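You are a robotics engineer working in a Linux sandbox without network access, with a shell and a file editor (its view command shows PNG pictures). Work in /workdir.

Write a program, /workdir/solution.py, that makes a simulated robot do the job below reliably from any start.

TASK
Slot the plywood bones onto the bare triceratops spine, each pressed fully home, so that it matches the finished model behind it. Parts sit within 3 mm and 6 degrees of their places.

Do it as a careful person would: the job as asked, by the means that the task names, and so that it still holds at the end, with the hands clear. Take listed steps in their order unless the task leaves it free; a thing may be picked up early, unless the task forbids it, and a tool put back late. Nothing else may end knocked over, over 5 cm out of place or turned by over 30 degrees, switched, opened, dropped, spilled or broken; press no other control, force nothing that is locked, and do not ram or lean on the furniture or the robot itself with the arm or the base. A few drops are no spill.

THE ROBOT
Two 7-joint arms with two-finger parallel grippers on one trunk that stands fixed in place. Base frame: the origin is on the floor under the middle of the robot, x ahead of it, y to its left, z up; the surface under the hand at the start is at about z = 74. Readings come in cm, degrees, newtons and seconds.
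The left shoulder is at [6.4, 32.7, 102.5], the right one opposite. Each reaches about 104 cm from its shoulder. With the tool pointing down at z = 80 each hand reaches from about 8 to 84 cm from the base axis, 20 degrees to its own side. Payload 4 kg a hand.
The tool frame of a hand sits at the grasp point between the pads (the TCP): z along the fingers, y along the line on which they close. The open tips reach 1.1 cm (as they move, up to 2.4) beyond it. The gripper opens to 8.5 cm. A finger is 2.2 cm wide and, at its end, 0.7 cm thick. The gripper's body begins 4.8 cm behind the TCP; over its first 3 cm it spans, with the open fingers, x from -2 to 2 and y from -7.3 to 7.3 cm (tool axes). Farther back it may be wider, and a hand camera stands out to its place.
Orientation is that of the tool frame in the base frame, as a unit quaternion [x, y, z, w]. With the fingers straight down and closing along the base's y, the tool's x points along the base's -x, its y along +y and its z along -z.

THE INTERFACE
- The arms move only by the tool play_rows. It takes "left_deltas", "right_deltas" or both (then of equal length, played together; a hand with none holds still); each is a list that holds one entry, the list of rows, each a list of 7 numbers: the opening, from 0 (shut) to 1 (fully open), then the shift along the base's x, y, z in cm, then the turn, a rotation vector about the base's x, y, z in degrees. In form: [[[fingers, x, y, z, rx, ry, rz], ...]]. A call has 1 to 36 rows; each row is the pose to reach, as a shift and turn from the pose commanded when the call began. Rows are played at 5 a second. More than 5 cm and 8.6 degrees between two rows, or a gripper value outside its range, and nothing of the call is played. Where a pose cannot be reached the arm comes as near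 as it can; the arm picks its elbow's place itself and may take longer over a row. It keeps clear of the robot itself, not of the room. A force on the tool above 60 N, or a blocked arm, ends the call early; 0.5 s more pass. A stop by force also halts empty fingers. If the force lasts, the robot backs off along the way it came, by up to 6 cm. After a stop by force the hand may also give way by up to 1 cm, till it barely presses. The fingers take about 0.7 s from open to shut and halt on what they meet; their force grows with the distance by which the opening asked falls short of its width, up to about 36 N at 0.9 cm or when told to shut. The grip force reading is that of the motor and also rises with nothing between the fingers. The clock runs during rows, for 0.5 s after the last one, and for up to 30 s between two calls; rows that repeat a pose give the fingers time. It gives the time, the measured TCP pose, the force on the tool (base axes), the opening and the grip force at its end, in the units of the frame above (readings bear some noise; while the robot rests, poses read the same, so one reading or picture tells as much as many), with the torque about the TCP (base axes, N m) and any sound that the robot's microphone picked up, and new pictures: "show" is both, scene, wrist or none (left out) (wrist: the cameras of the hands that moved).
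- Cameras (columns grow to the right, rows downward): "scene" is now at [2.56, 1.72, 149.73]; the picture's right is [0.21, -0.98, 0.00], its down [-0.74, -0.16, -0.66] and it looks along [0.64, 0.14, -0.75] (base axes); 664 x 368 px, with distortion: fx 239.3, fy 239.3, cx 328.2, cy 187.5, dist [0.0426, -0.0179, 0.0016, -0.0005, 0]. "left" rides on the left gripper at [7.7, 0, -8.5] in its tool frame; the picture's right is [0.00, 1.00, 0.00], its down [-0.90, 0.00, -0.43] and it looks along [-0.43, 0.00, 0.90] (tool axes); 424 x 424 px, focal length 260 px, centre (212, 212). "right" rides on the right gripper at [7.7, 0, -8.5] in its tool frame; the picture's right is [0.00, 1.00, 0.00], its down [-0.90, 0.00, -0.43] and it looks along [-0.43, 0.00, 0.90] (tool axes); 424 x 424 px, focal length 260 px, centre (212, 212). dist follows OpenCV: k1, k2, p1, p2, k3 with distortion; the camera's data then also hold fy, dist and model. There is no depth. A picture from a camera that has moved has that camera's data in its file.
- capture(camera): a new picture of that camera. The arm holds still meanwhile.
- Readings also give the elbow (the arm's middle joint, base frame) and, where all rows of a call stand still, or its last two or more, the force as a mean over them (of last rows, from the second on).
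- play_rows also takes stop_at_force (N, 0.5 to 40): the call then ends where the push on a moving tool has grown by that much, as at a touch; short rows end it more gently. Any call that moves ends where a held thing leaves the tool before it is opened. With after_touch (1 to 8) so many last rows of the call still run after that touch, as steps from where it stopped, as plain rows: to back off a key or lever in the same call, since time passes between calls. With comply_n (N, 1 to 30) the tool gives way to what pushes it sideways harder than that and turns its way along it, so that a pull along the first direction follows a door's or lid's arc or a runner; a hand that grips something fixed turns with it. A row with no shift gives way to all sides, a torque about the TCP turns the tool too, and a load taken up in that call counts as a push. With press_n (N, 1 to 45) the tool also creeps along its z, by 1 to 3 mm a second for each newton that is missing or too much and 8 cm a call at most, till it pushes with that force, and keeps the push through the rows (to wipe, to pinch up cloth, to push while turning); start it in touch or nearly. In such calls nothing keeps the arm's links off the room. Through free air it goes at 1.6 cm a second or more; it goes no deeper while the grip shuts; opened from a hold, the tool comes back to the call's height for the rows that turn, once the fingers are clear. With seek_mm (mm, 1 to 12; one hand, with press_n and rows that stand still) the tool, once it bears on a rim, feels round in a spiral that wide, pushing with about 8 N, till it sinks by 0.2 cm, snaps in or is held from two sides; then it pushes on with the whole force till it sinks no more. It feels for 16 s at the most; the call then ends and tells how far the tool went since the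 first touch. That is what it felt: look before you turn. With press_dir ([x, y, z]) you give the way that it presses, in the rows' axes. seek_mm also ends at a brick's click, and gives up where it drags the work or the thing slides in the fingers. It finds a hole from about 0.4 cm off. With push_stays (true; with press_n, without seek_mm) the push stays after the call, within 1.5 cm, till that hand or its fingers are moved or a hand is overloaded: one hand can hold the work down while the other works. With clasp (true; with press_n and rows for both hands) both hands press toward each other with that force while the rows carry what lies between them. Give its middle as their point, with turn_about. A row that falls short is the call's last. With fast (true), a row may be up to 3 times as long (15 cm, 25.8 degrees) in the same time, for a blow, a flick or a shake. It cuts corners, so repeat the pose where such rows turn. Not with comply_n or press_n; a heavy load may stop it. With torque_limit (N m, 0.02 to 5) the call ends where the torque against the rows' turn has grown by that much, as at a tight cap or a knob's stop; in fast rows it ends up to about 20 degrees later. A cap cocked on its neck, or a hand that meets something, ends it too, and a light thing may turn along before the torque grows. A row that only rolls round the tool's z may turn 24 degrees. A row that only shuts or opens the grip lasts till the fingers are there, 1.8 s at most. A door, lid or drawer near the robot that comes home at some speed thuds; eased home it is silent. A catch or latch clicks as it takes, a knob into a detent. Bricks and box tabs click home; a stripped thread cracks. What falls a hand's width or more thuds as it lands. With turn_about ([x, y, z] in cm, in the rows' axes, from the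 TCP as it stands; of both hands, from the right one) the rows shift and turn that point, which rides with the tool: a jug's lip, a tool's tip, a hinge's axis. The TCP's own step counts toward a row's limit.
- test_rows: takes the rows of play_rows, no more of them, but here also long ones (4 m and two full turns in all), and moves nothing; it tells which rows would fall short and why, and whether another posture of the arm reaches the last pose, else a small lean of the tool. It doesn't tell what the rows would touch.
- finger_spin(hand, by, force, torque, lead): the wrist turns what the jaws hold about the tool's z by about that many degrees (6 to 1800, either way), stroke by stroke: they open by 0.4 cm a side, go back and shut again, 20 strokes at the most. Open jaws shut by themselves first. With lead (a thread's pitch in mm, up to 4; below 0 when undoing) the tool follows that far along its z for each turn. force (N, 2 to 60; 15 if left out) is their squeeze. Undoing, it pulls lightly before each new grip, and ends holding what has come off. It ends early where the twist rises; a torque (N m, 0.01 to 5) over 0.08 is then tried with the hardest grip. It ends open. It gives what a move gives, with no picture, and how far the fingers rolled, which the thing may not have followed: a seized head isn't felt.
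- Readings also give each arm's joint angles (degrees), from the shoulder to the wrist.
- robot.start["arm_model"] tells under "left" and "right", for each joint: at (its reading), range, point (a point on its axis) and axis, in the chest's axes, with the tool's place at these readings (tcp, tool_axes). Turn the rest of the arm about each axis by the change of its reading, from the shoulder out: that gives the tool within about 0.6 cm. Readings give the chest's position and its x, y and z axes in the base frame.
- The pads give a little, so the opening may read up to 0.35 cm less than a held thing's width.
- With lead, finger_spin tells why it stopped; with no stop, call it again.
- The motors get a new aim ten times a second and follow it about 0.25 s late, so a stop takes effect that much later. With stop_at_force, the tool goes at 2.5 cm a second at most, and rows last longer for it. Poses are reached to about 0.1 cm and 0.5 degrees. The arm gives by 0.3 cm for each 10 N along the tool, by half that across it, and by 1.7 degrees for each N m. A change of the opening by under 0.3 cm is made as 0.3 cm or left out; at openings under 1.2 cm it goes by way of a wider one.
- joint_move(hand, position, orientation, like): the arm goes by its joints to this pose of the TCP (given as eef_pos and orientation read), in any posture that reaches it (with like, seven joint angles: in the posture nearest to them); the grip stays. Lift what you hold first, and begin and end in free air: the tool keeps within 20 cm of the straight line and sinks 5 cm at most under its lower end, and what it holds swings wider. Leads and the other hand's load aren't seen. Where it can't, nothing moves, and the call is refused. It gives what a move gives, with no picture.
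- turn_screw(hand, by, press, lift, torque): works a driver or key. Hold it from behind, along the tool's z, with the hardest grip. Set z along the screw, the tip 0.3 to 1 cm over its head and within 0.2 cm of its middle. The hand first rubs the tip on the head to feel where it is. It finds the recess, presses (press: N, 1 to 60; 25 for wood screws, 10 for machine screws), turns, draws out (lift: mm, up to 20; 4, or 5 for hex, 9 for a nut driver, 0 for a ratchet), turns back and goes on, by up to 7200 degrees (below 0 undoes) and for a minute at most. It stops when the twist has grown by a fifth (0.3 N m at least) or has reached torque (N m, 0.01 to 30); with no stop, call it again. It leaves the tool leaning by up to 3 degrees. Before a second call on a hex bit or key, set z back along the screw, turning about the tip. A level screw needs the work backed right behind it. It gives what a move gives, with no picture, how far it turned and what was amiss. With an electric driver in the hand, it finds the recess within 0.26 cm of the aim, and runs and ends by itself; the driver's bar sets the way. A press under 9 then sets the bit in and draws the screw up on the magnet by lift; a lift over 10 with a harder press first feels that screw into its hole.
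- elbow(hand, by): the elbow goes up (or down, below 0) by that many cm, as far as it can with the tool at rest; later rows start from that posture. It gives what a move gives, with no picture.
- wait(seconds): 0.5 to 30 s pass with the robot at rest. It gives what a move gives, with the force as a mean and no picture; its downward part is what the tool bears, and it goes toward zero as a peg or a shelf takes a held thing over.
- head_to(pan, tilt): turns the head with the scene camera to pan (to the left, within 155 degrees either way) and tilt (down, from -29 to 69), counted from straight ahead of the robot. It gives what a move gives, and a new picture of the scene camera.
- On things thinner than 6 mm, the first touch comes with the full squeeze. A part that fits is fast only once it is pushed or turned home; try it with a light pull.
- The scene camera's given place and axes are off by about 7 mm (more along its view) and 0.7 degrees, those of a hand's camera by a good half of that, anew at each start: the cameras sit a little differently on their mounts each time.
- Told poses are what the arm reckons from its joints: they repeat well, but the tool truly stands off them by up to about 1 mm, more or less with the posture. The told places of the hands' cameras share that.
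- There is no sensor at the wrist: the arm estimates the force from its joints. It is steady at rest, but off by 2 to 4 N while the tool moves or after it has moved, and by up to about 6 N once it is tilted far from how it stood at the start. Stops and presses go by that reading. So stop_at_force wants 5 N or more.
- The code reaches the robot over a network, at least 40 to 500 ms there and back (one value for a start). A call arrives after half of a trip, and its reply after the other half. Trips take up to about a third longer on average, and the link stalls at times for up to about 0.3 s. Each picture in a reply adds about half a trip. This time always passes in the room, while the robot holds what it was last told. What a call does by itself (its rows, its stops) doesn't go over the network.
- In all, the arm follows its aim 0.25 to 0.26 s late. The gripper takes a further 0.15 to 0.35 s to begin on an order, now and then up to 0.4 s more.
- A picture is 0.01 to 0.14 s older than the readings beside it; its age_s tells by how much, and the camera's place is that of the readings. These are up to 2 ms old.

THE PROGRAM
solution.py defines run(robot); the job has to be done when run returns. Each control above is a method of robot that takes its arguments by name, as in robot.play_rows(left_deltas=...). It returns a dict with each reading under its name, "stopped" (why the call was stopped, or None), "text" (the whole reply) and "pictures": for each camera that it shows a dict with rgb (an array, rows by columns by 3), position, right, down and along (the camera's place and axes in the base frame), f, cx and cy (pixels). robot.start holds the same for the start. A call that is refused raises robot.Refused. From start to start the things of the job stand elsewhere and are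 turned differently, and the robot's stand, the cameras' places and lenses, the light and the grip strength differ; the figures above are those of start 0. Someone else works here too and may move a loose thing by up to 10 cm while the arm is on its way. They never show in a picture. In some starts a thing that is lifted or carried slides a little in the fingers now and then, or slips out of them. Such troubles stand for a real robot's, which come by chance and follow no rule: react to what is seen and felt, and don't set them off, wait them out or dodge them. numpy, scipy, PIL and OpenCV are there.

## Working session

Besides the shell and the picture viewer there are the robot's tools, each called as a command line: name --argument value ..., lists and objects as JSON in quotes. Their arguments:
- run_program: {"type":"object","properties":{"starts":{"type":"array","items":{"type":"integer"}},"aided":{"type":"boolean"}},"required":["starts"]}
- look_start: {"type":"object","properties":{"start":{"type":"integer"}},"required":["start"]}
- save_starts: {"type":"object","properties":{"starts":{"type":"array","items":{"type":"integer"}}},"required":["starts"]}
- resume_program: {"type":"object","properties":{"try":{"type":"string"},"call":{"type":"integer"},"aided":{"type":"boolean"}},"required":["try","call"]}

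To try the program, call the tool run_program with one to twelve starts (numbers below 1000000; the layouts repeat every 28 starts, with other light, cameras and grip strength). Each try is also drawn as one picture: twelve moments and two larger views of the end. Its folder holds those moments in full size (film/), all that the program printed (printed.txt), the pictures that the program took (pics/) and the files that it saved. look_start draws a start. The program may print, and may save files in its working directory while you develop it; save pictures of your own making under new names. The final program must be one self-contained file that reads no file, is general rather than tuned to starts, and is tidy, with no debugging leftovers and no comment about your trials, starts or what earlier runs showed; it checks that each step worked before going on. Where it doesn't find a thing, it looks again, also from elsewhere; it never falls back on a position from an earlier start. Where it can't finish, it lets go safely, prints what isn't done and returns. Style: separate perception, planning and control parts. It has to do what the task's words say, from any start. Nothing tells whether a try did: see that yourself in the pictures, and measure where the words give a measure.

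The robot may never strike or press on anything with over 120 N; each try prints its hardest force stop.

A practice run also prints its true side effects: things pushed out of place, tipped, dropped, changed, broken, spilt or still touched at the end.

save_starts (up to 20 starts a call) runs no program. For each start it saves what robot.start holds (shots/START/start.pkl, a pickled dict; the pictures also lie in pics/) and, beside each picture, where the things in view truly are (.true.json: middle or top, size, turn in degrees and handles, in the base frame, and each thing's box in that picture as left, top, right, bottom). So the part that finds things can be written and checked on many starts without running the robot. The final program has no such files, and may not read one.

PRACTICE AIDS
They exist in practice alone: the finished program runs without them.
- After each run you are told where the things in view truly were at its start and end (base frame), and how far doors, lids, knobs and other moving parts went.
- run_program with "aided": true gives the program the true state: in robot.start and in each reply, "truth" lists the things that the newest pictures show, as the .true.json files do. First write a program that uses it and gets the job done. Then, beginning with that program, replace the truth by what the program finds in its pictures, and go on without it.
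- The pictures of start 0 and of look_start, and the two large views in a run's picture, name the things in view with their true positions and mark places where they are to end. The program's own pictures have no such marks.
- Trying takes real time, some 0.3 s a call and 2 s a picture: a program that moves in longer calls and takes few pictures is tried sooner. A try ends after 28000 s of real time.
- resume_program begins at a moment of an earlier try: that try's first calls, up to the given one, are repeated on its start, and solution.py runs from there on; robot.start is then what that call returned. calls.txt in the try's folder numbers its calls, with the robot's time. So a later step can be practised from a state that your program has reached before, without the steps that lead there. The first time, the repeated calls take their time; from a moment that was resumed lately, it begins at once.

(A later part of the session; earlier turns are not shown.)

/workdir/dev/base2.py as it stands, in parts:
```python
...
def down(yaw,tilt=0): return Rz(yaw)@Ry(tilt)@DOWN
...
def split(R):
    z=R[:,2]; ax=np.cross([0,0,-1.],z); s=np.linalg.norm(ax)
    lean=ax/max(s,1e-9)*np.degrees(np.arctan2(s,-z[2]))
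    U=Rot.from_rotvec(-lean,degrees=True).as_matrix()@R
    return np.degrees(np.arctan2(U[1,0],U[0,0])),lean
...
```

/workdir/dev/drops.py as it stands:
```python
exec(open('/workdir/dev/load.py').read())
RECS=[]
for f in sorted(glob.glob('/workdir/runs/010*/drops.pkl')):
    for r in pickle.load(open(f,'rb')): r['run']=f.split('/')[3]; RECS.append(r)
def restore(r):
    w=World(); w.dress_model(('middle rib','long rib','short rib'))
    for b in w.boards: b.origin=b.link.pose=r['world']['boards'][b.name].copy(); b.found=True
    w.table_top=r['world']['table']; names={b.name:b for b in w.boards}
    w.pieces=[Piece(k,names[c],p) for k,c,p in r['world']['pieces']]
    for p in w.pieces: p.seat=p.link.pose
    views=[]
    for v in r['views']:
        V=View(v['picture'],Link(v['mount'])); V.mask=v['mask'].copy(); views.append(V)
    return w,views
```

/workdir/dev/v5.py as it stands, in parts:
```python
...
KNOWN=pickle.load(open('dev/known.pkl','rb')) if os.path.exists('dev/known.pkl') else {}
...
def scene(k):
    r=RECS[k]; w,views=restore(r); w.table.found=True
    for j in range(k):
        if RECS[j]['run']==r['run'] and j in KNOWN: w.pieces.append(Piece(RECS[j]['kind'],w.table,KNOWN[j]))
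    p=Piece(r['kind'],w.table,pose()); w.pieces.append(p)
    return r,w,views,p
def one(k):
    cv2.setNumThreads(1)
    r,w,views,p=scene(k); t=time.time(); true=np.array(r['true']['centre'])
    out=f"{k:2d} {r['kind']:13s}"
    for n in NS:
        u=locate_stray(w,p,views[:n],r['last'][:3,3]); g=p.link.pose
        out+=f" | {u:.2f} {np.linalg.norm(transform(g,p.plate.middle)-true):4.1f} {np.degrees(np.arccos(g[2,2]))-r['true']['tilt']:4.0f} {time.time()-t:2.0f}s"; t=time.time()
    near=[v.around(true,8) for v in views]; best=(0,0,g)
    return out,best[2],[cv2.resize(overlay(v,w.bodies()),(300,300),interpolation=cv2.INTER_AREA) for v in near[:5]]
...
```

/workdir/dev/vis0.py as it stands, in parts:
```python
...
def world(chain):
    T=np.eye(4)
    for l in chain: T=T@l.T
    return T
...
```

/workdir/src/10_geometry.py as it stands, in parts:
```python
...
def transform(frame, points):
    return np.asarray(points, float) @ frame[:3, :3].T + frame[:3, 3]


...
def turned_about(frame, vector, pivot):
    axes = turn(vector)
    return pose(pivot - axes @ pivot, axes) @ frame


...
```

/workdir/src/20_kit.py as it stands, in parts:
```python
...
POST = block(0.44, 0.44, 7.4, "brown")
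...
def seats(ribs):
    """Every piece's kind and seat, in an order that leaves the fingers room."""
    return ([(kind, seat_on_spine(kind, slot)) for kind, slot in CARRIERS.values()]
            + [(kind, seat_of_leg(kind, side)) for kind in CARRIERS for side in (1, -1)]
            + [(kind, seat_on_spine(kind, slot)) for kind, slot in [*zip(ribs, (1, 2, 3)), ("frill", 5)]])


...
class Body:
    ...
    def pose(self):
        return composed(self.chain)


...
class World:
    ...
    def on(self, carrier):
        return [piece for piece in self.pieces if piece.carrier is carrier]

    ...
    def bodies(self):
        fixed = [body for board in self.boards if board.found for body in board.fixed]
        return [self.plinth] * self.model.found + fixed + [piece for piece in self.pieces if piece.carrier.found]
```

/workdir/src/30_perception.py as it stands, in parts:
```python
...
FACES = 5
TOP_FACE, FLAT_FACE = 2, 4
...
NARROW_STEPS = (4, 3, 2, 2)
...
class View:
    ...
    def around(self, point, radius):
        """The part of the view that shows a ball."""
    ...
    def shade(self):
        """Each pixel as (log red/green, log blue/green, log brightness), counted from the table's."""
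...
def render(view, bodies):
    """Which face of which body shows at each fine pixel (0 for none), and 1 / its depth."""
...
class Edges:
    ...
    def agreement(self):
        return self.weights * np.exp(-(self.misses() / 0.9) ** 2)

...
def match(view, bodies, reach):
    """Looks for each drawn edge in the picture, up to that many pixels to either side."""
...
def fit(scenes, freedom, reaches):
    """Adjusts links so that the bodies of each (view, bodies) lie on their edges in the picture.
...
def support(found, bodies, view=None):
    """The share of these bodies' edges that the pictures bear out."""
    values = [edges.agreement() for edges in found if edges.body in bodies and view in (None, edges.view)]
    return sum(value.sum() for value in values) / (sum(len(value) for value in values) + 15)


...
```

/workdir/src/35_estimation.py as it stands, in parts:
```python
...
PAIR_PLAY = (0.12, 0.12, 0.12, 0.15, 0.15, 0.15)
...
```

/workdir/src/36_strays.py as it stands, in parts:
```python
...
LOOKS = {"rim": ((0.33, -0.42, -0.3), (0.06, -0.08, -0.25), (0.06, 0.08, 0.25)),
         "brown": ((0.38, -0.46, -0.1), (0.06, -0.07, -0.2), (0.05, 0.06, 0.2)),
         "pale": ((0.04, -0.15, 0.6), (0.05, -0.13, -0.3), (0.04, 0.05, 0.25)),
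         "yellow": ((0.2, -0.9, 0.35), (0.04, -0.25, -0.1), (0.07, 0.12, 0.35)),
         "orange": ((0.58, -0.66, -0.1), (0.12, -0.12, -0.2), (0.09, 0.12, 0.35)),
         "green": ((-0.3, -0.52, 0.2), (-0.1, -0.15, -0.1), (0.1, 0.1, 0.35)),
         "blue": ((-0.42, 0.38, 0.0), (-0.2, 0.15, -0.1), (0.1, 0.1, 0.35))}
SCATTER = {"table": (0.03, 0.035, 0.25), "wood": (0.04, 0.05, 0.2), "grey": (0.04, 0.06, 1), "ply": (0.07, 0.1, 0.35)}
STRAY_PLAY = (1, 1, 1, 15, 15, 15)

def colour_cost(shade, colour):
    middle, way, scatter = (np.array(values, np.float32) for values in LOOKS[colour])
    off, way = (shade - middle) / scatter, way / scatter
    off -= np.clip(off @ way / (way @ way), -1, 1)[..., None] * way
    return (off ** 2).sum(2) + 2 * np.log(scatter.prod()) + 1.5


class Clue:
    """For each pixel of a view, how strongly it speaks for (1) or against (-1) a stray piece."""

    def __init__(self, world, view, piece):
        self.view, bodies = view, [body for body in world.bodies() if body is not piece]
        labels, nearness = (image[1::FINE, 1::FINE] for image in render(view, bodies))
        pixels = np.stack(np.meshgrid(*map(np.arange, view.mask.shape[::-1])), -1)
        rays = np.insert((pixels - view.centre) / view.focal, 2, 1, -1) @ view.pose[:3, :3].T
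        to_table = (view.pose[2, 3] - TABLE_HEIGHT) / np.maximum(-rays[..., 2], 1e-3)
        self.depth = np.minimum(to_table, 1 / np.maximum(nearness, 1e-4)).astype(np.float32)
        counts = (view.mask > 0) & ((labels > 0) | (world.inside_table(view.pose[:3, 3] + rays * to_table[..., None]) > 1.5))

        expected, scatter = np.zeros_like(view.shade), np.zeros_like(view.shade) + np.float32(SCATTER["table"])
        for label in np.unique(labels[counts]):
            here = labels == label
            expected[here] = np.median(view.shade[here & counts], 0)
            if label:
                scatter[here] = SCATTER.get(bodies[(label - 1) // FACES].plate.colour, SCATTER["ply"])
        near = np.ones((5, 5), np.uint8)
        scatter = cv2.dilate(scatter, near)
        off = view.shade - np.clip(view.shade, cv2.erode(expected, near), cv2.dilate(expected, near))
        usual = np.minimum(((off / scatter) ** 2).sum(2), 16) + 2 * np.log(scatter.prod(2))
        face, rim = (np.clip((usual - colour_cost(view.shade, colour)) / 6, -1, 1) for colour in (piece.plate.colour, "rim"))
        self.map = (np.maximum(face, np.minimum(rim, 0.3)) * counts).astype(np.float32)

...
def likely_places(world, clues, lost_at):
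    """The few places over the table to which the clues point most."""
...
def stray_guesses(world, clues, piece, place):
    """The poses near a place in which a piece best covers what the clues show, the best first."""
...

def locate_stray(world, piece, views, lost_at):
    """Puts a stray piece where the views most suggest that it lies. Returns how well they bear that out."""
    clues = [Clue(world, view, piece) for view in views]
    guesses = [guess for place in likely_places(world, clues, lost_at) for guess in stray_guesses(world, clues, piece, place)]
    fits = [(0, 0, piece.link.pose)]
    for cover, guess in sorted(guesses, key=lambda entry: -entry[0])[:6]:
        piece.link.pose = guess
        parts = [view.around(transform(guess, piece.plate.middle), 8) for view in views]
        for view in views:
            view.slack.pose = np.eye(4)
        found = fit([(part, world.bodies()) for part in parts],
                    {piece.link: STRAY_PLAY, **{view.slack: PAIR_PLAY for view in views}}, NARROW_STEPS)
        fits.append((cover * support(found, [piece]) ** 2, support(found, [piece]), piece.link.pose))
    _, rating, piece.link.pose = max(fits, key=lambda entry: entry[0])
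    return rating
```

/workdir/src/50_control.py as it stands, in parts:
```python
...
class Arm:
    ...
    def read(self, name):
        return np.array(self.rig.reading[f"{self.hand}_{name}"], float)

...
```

View /workdir/v/a.png

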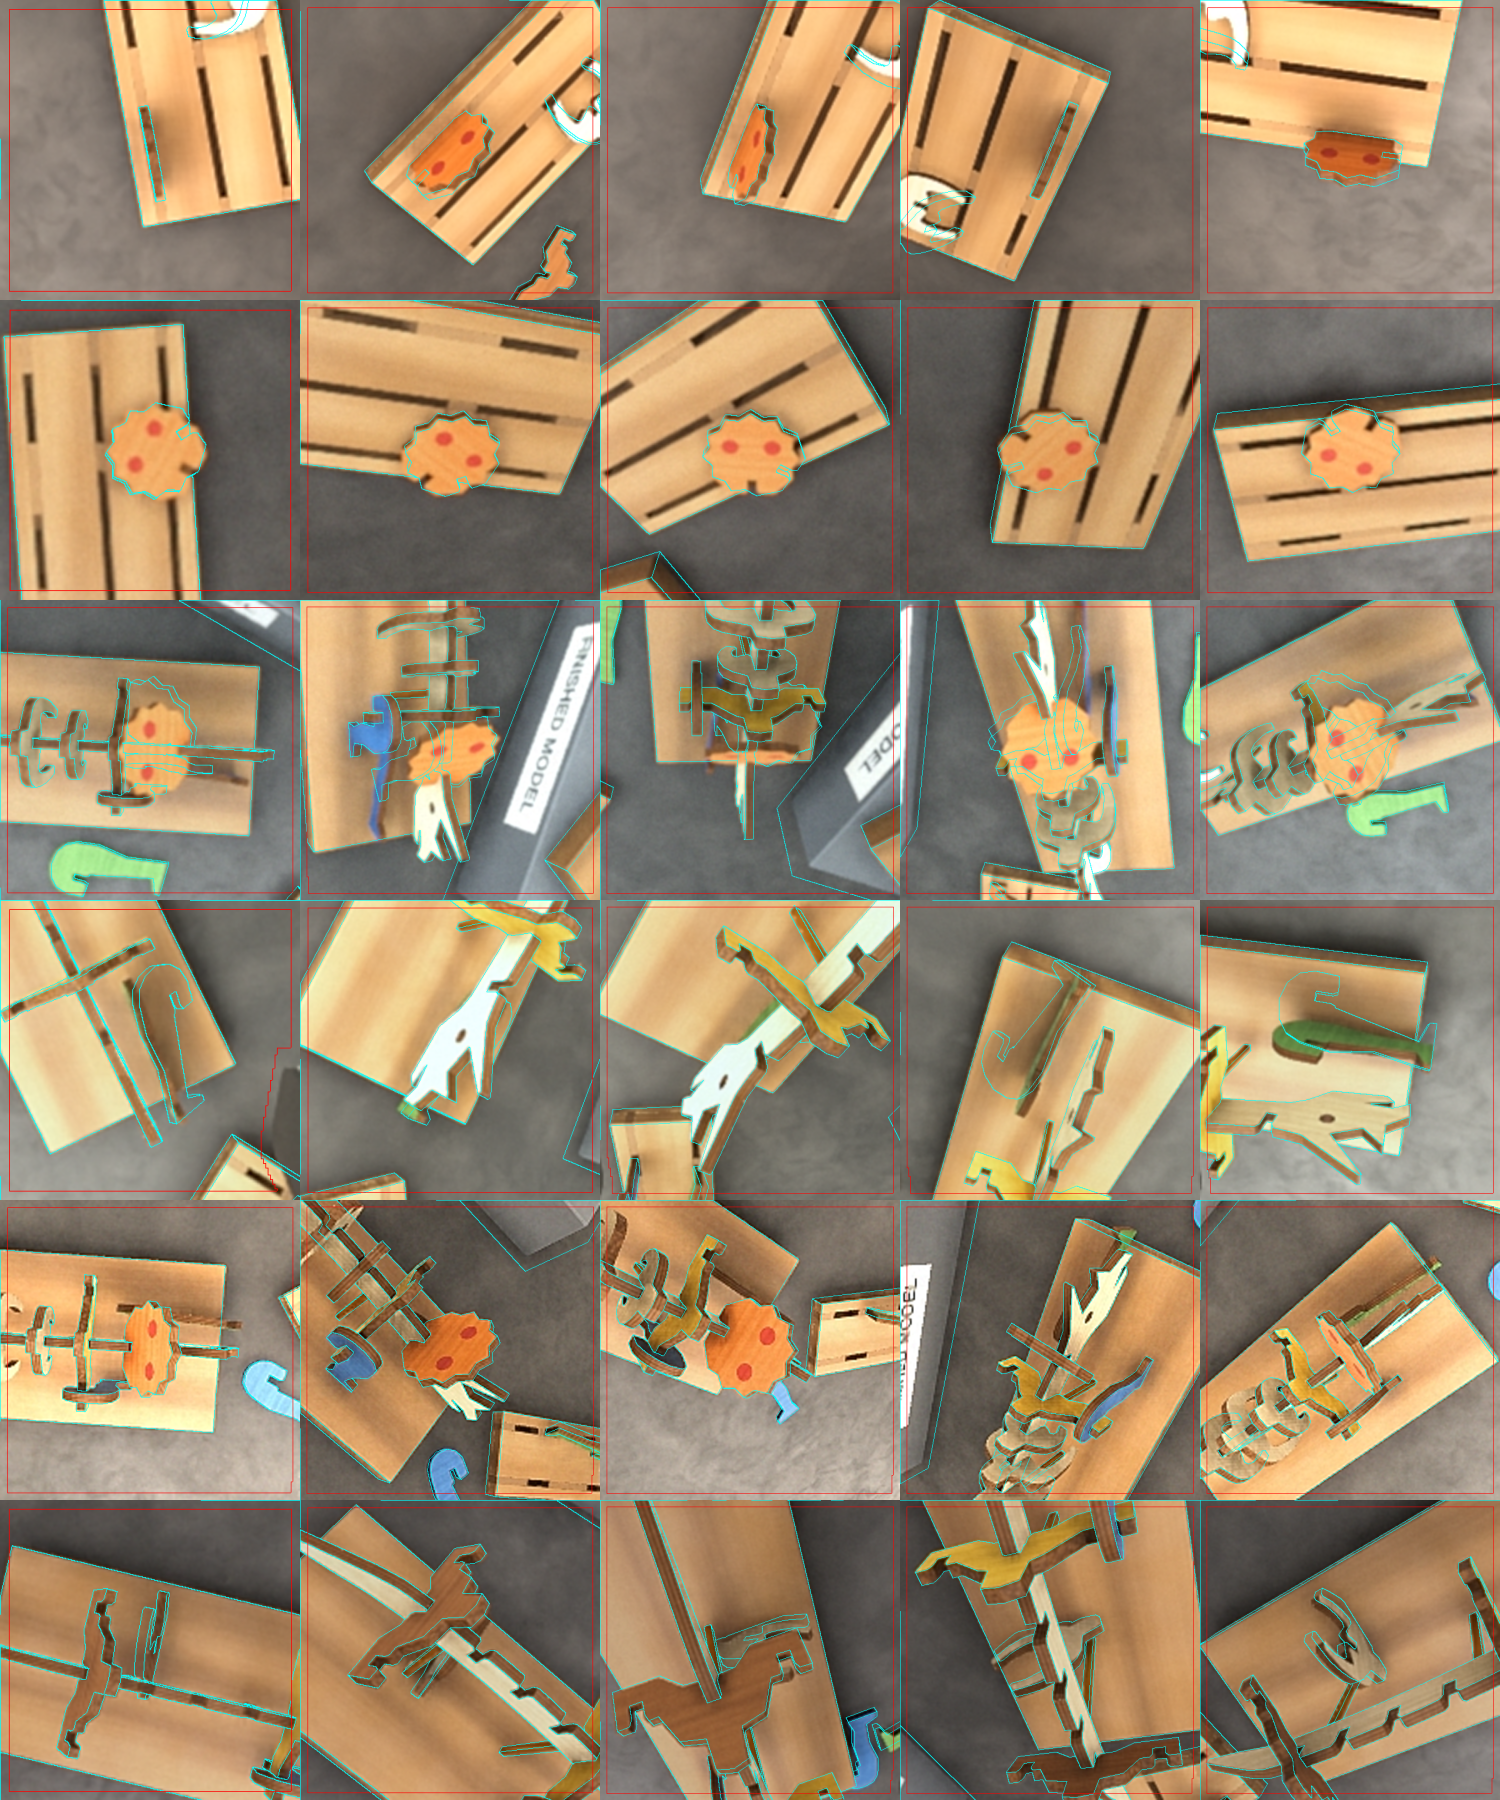

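View /workdir/v/o.png

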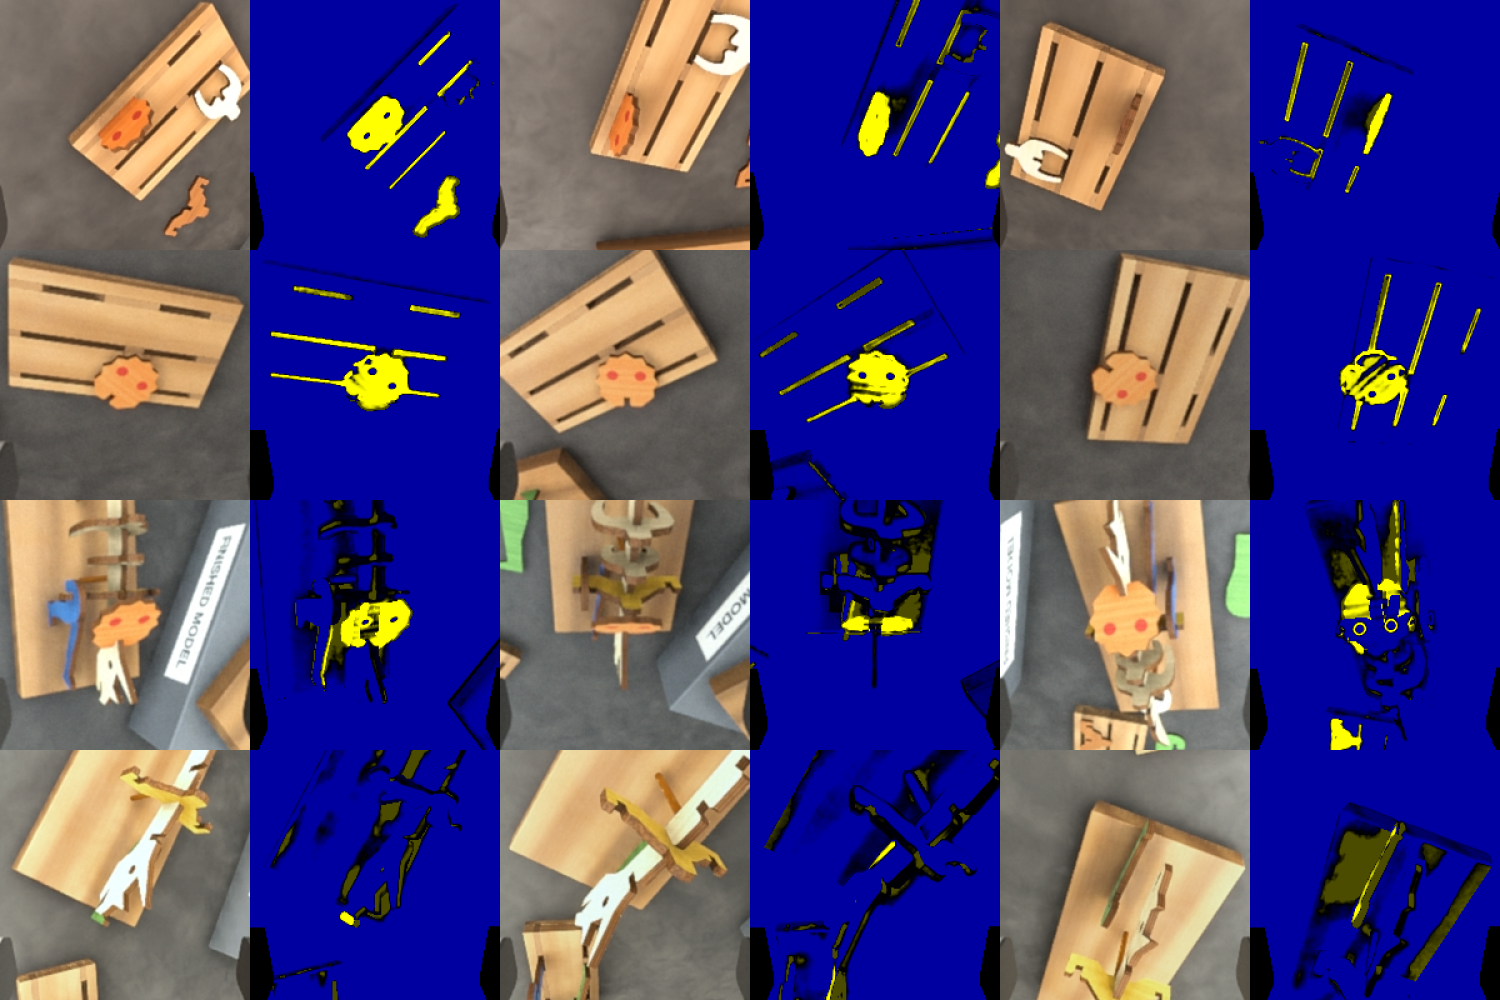

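```bash
cd /workdir && export OMP_NUM_THREADS=1 OPENBLAS_NUM_THREADS=1; cat > dev/v6.py <<'EOF'
exec(open('dev/v5.py').read().split("def one")[0])
S={}
for k in range(60):
    r,w,views,p=scene(k)
    if k in KNOWN: p.link.pose=KNOWN[k]
    for v in views:
        B=w.bodies(); found=match(v,B,2); L=render(v,B)[0][1::3,1::3]
        for l in np.unique(L)[1:]:
            b=B[(l-1)//FACES]; face=(l-1)%FACES; c=b.plate.colour
            if c in('wood','grey') or b.plate is POST or (support(found,[b])<.4 and not (b is p and k in KNOWN)): continue
            m=(cv2.erode((L==l).astype(np.uint8),np.ones((4,4) if face==FLAT_FACE else (3,3)))>0)&(v.mask>0)
            if m.sum()>25: S.setdefault(c if face==FLAT_FACE else 'rim',[]).append(v.shade[m][np.random.randint(m.sum(),size=20)])
im=np.zeros((600,1200,3),np.uint8)
for i,(n,x) in enumerate(S.items()):
    x=np.vstack(x); mid=np.median(x,0); keep=np.ones(len(x),bool)
    for it in range(3):
        sc=x[keep].std(0); z=(x-mid)/sc; u=np.linalg.svd(z[keep],full_matrices=False)[2][0]; t=z@u; lo,hi=np.quantile(t[keep],[.08,.92])
        res=(z-np.clip(t,lo,hi)[:,None]*u)*sc; s=res[keep].std(0); keep=((res/s)**2).sum(1)<14
    print(n,len(x),(mid+(lo+hi)/2*u*sc).round(2),((hi-lo)/2*u*sc).round(2),s.round(3),keep.mean().round(2), 'light',np.quantile(x[:,2],[.02,.98]))
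EOF
python3 dev/v6.py
```

```text
rim 15220 [ 0.34 -0.41 -0.24] [ 0.07 -0.12 -0.24] [0.03 0.05 0.17] 0.88 light [-0.96  0.15]
orange 1600 [ 0.53 -0.65  0.03] [-0.15  0.13  0.4 ] [0.04 0.08 0.19] 0.94 light [-0.72  0.61]
pale 5740 [ 0.05 -0.2   0.51] [-0.09  0.13  0.32] [0.02 0.04 0.14] 0.94 light [-0.17  0.93]
brown 1560 [ 0.37 -0.46  0.13] [ 0.04 -0.05 -0.12] [0.01 0.02 0.13] 0.88 light [-0.77  0.34]
blue 4700 [-0.36  0.33  0.08] [-0.12  0.07  0.27] [0.04 0.05 0.29] 0.96 light [-0.69  0.49]
green 4000 [-0.32 -0.52  0.51] [0.04 0.08 0.07] [0.01 0.01 0.17] 0.87 light [-0.17  0.75]
yellow 1620 [ 0.21 -0.95  0.32] [ 0.08 -0.15 -0.28] [0.02 0.08 0.16] 0.91 light [-0.3   0.67]
```

```bash
cd /workdir && export OMP_NUM_THREADS=1 OPENBLAS_NUM_THREADS=1; python3 - <<'EOF'
s=open('src/36_strays.py').read()
a=s.index("LOOKS = "); b=s.index("SCATTER =")
s=s[:a]+'''LOOKS = {"rim": ((0.34, -0.42, -0.3), (0.07, -0.12, -0.3), (0.045, 0.07, 0.22)),
         "brown": ((0.41, -0.5, -0.12), (0.08, -0.09, -0.38), (0.04, 0.05, 0.2)),
         "pale": ((0.05, -0.19, 0.5), (0.08, -0.15, -0.37), (0.035, 0.05, 0.22)),
         "yellow": ((0.21, -0.95, 0.25), (0.08, -0.18, -0.35), (0.06, 0.12, 0.28)),
         "orange": ((0.53, -0.65, 0.0), (0.17, -0.15, -0.45), (0.06, 0.1, 0.24)),
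         "green": ((-0.26, -0.55, 0.1), (0.04, -0.1, -0.5), (0.1, 0.11, 0.3)),
         "blue": ((-0.36, 0.33, 0.0), (0.14, -0.09, -0.3), (0.1, 0.1, 0.38))}
'''+s[b:]
a=s.index("def colour_cost"); b=s.index("class Clue")
s=s[:a]+'''def nearest_shade(shade, colour):
    """The shade of that colour which comes nearest to this one."""
    middle, way, scatter = (np.array(values, np.float32) for values in LOOKS[colour])
    share = ((shade - middle) / scatter ** 2) @ way / ((way / scatter) ** 2).sum()
    return middle + np.clip(share, -1, 1)[..., None] * way


def colour_cost(shade, colour):
    scatter = np.float32(LOOKS[colour][2])
    return (((shade - nearest_shade(shade, colour)) / scatter) ** 2).sum(2) + 2 * np.log(scatter.prod()) + 1.5


'''+s[b:]
s=s.replace('''            expected[here] = np.median(view.shade[here & counts], 0)
            if label:
                scatter[here] = SCATTER.get(bodies[(label - 1) // FACES].plate.colour, SCATTER["ply"])
''','''            shade, plate = np.median(view.shade[here & counts], 0), bodies[(label - 1) // FACES].plate
            if label and plate.colour in LOOKS:
                expected[here] = nearest_shade(shade, plate.rim if label % FACES else plate.colour)
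                scatter[here] = SCATTER["ply"]
            else:
                expected[here], scatter[here] = shade, SCATTER[plate.colour if label else "table"]
''')
s=s.replace("shade, plate = np.median(view.shade[here & counts], 0), bodies[(label - 1) // FACES].plate","shade, plate = np.median(view.shade[here & counts], 0), bodies[(int(label) - 1) // FACES].plate")
s=s[:s.index("def locate_stray")]+'''def locate_stray(world, piece, views, lost_at, usual):
    """Puts a stray piece where the views most suggest that it lies. Returns how well they bear that out.

    usual are poses into which it may have dropped straight down.
    """
    clues = [Clue(world, view, piece) for view in views]

    def scenes(guess):
        piece.link.pose = guess
        for view in views:
            view.slack.pose = np.eye(4)
        return [(view.around(transform(guess, piece.plate.middle), 8), world.bodies()) for view in views]

    def fitted(guess):
        found = fit(scenes(guess), {piece.link: STRAY_PLAY, **{view.slack: PAIR_PLAY for view in views}}, NARROW_STEPS)
        seen = sum(edges.agreement().sum() for edges in found if edges.body is piece)
        return seen * support(found, [piece]), support(found, [piece]), piece.link.pose

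    def glance(guess):
        return support([edges for scene in scenes(guess) for edges in match(*scene, 3)], [piece])

    rough = [guess for place in likely_places(world, clues, lost_at) for guess in stray_guesses(world, clues, piece, place)]
    guesses = [guess for _, guess in sorted(rough, key=lambda entry: -entry[0])[:6]] + usual
    best = max(map(fitted, guesses), key=lambda entry: entry[0])
    if piece.kind == "frill":
        middle = transform(best[2], piece.plate.middle)
        spun = [turned_about(best[2], best[2][:3, 1] * angle, middle) for angle in range(15, 360, 15)]
        best = max(best, *map(fitted, sorted(spun, key=glance)[-3:]), key=lambda entry: entry[0])
    _, rating, piece.link.pose = best
    return rating
'''
open('src/36_strays.py','w').write(s)
s=open('dev/v5.py').read()
s=s.replace("r['last'][:3,3]); g=","r['last'][:3,3],[w.spine.link.pose@f for kk,f in seats(('middle rib','long rib','short rib')) if kk==p.kind and not any(np.allclose(q.link.pose[:3,3],f[:3,3],atol=1) for q in w.on(w.spine))][:1]); g=")
open('dev/v5.py','w').write(s)
EOF
timeout 575 python3 dev/v5.py | awk '{printf "%s%s", $0, (NR%2? "   ":"\n")}'
```

```text
 0 hip bone      | 0.83  0.2   -3  4s    1 hind leg      | 0.65  0.1   -1 10s
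 2 hind leg      | 0.68  0.1    0 13s    3 middle rib    | 0.81  0.1    0  8s
 4 frill         | 0.66  0.1    1 13s    5 hip bone      | 0.64  0.2   -0  9s
 6 hind leg      | 0.86  0.2    1 12s    7 hind leg      | 0.86  0.0    0 11s
 8 foreleg       | 0.87  0.1   -1 11s    9 middle rib    | 0.82  0.1   -1  9s
10 long rib      | 0.79  0.2   -0 13s   11 short rib     | 0.82  0.1   -1  8s
12 frill         | 0.27  0.8   20 18s   13 hip bone      | 0.53  0.2    1 10s
14 hind leg      | 0.86  0.1   -0  9s   15 hind leg      | 0.84  0.0   -0 10s
16 foreleg       | 0.84  0.1    1 10s   17 middle rib    | 0.16  6.6 -122 11s
18 long rib      | 0.88  0.1   -0 11s   19 hind leg      | 0.70  0.3    0 15s
20 foreleg       | 0.86  0.2   -0  8s   21 middle rib    | 0.72  0.0   -0  6s
22 long rib      | 0.75  0.2   -1  8s   23 short rib     | 0.56 21.9    2  8s
24 hip bone      | 0.77  0.3   -0  9s   25 hind leg      | 0.73  0.2   -0 14s
26 hind leg      | 0.86  0.1   -0 11s   27 foreleg       | 0.86  0.1    0  7s
28 middle rib    | 0.89  0.1   -1  6s   29 foreleg       | 0.74  0.2    0 11s
30 frill         | 0.67  0.1   -0 11s   31 shoulder bone | 0.68  0.2   -0  9s
32 hind leg      | 0.80  0.1   -0 12s   33 foreleg       | 0.86  0.1   -0 10s
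34 middle rib    | 0.78  0.1   -0  6s   35 hip bone      | 0.41  0.1    0  7s
36 shoulder bone | 0.74  0.1    0  9s   37 hind leg      | 0.84  0.1    0 11s
38 foreleg       | 0.85  0.1    0 10s   39 foreleg       | 0.83  0.0   -0  6s
40 long rib      | 0.77  0.1    0 10s   41 short rib     | 0.39  0.4   -8 10s
42 frill         | 0.66  0.1    1 15s   43 hip bone      | 0.68  0.1   -1  9s
44 hind leg      | 0.84  0.0    0 11s   45 hind leg      | 0.85  0.2   -0 11s
46 foreleg       | 0.82  0.2    1 11s   47 middle rib    | 0.79  0.1   -0  8s
48 frill         | 0.29  0.7   66 19s   49 hind leg      | 0.87  0.1    0 11s
50 hind leg      | 0.87  0.0   -0 10s   51 foreleg       | 0.84  0.2   -0  9s
52 middle rib    | 0.85  0.1    1  7s   53 long rib      | 0.76  0.1    0 11s
54 hip bone      | 0.75  0.1    0  8s   55 hind leg      | 0.54  0.1   -0  8s
56 hind leg      | 0.24  2.2  -12 10s   57 foreleg       | 0.88  0.2   -0  9s
58 long rib      | 0.64  0.1    0 10s   59 frill         | 0.58  0.2    0 19s
```

```bash
cd /workdir && export OMP_NUM_THREADS=1 OPENBLAS_NUM_THREADS=1; cat > dev/v7.py <<'EOF'
exec(open('dev/v5.py').read().split("def one")[0])
for k in map(int,sys.argv[1:]):
    r,w,views,p=scene(k); true=np.array(r['true']['centre']); clues=[Clue(w,v,p) for v in views]
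    print(k,r['kind'],r['true']['tilt'])
    for place in likely_places(w,clues,r['last'][:3,3]):
        G=stray_guesses(w,clues,p,place); out=f" place {np.linalg.norm(place-true):.1f}: "
        for s,g in G:
            out+=f" [{s:.2f} {np.linalg.norm(transform(g,p.plate.middle)-true):.1f} {np.degrees(np.arccos(g[2,2])):.0f}"
            if np.linalg.norm(place-true)<6:
              for R in ((4,3,2,2),(7,5,4,3,2,2)):
                p.link.pose=g
                for v in views: v.slack.pose=np.eye(4)
                f=fit([(v.around(transform(g,p.plate.middle),8),w.bodies()) for v in views],{p.link:STRAY_PLAY,**{v.slack:PAIR_PLAY for v in views}},R)
                out+=f" ->{support(f,[p]):.2f}/{np.linalg.norm(transform(p.link.pose,p.plate.middle)-true):.1f}"
            out+="]"
        print(out)
EOF
python3 dev/v7.py 48 56 & python3 dev/v7.py 17 41 > /tmp/b; wait; cat /tmp/b
```

```text
48 frill 44
 place 2.9:  [2.17 1.2 86 ->0.20/0.9 ->0.29/0.7] [2.17 1.0 63 ->0.21/0.9 ->0.28/0.5] [2.17 1.1 91 ->0.17/1.0 ->0.32/0.5] [2.17 1.1 73 ->0.21/0.8 ->0.31/0.5] [2.16 1.2 111 ->0.18/1.0 ->0.32/0.7]
 place 8.8:  [1.87 2.9 78] [1.84 2.7 94] [1.80 3.0 94] [1.80 3.0 99] [1.79 3.0 98]
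 place 3.3:  [2.18 1.3 95 ->0.20/1.4 ->0.23/0.9] [2.16 0.9 87 ->0.30/0.6 ->0.33/0.4] [2.16 1.0 60 ->0.23/0.7 ->0.73/0.1] [2.16 1.1 106 ->0.19/0.9 ->0.32/0.5] [2.14 1.2 78 ->0.23/1.0 ->0.27/0.5]
56 hind leg 89
 place 1.7:  [0.79 3.7 77 ->0.12/3.7 ->0.12/3.8] [0.78 3.5 89 ->0.17/3.3 ->0.15/3.2] [0.69 2.5 80 ->0.24/2.2 ->0.23/2.1] [0.65 4.4 82 ->0.19/4.4 ->0.18/4.3] [0.63 0.9 87 ->0.14/0.8 ->0.14/0.7]
 place 4.6:  [0.69 2.5 83 ->0.23/2.2 ->0.23/2.1] [0.65 2.5 93 ->0.20/2.5 ->0.19/2.4] [0.64 1.6 97 ->0.12/1.6 ->0.13/1.3] [0.63 0.7 86 ->0.14/0.7 ->0.16/0.5] [0.58 2.3 97 ->0.15/2.1 ->0.16/2.0]
17 middle rib 124
 place 2.0:  [0.92 2.5 84 ->0.07/2.5 ->0.08/2.6] [0.87 1.9 96 ->0.14/2.0 ->0.14/2.3] [0.85 1.7 93 ->0.07/1.6 ->0.08/1.8] [0.82 1.9 104 ->0.06/1.9 ->0.06/1.9] [0.81 0.6 111 ->0.28/0.7 ->0.68/0.1]
 place 15.5:  [0.44 14.5 58] [0.37 14.8 37] [0.34 16.2 78] [0.33 14.4 12] [0.32 15.0 52]
 place 18.3:  [0.25 15.7 129] [0.20 17.7 135] [0.19 15.6 136] [0.18 16.8 156] [0.14 16.9 24]
41 short rib 87
 place 1.5:  [2.15 0.6 82 ->0.49/0.2 ->0.79/0.1] [1.89 0.4 54 ->0.22/0.3 ->0.32/0.2] [1.84 0.3 142 ->0.26/0.2 ->0.29/0.1]
 place 7.4:  [1.80 1.6 123] [1.70 1.8 86] [1.68 1.7 143] [1.64 1.8 83] [1.63 1.8 122]
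 place 18.8:  [1.22 18.1 90] [1.20 17.5 98] [1.06 17.7 90] [1.04 16.8 103] [1.00 16.4 83]
```

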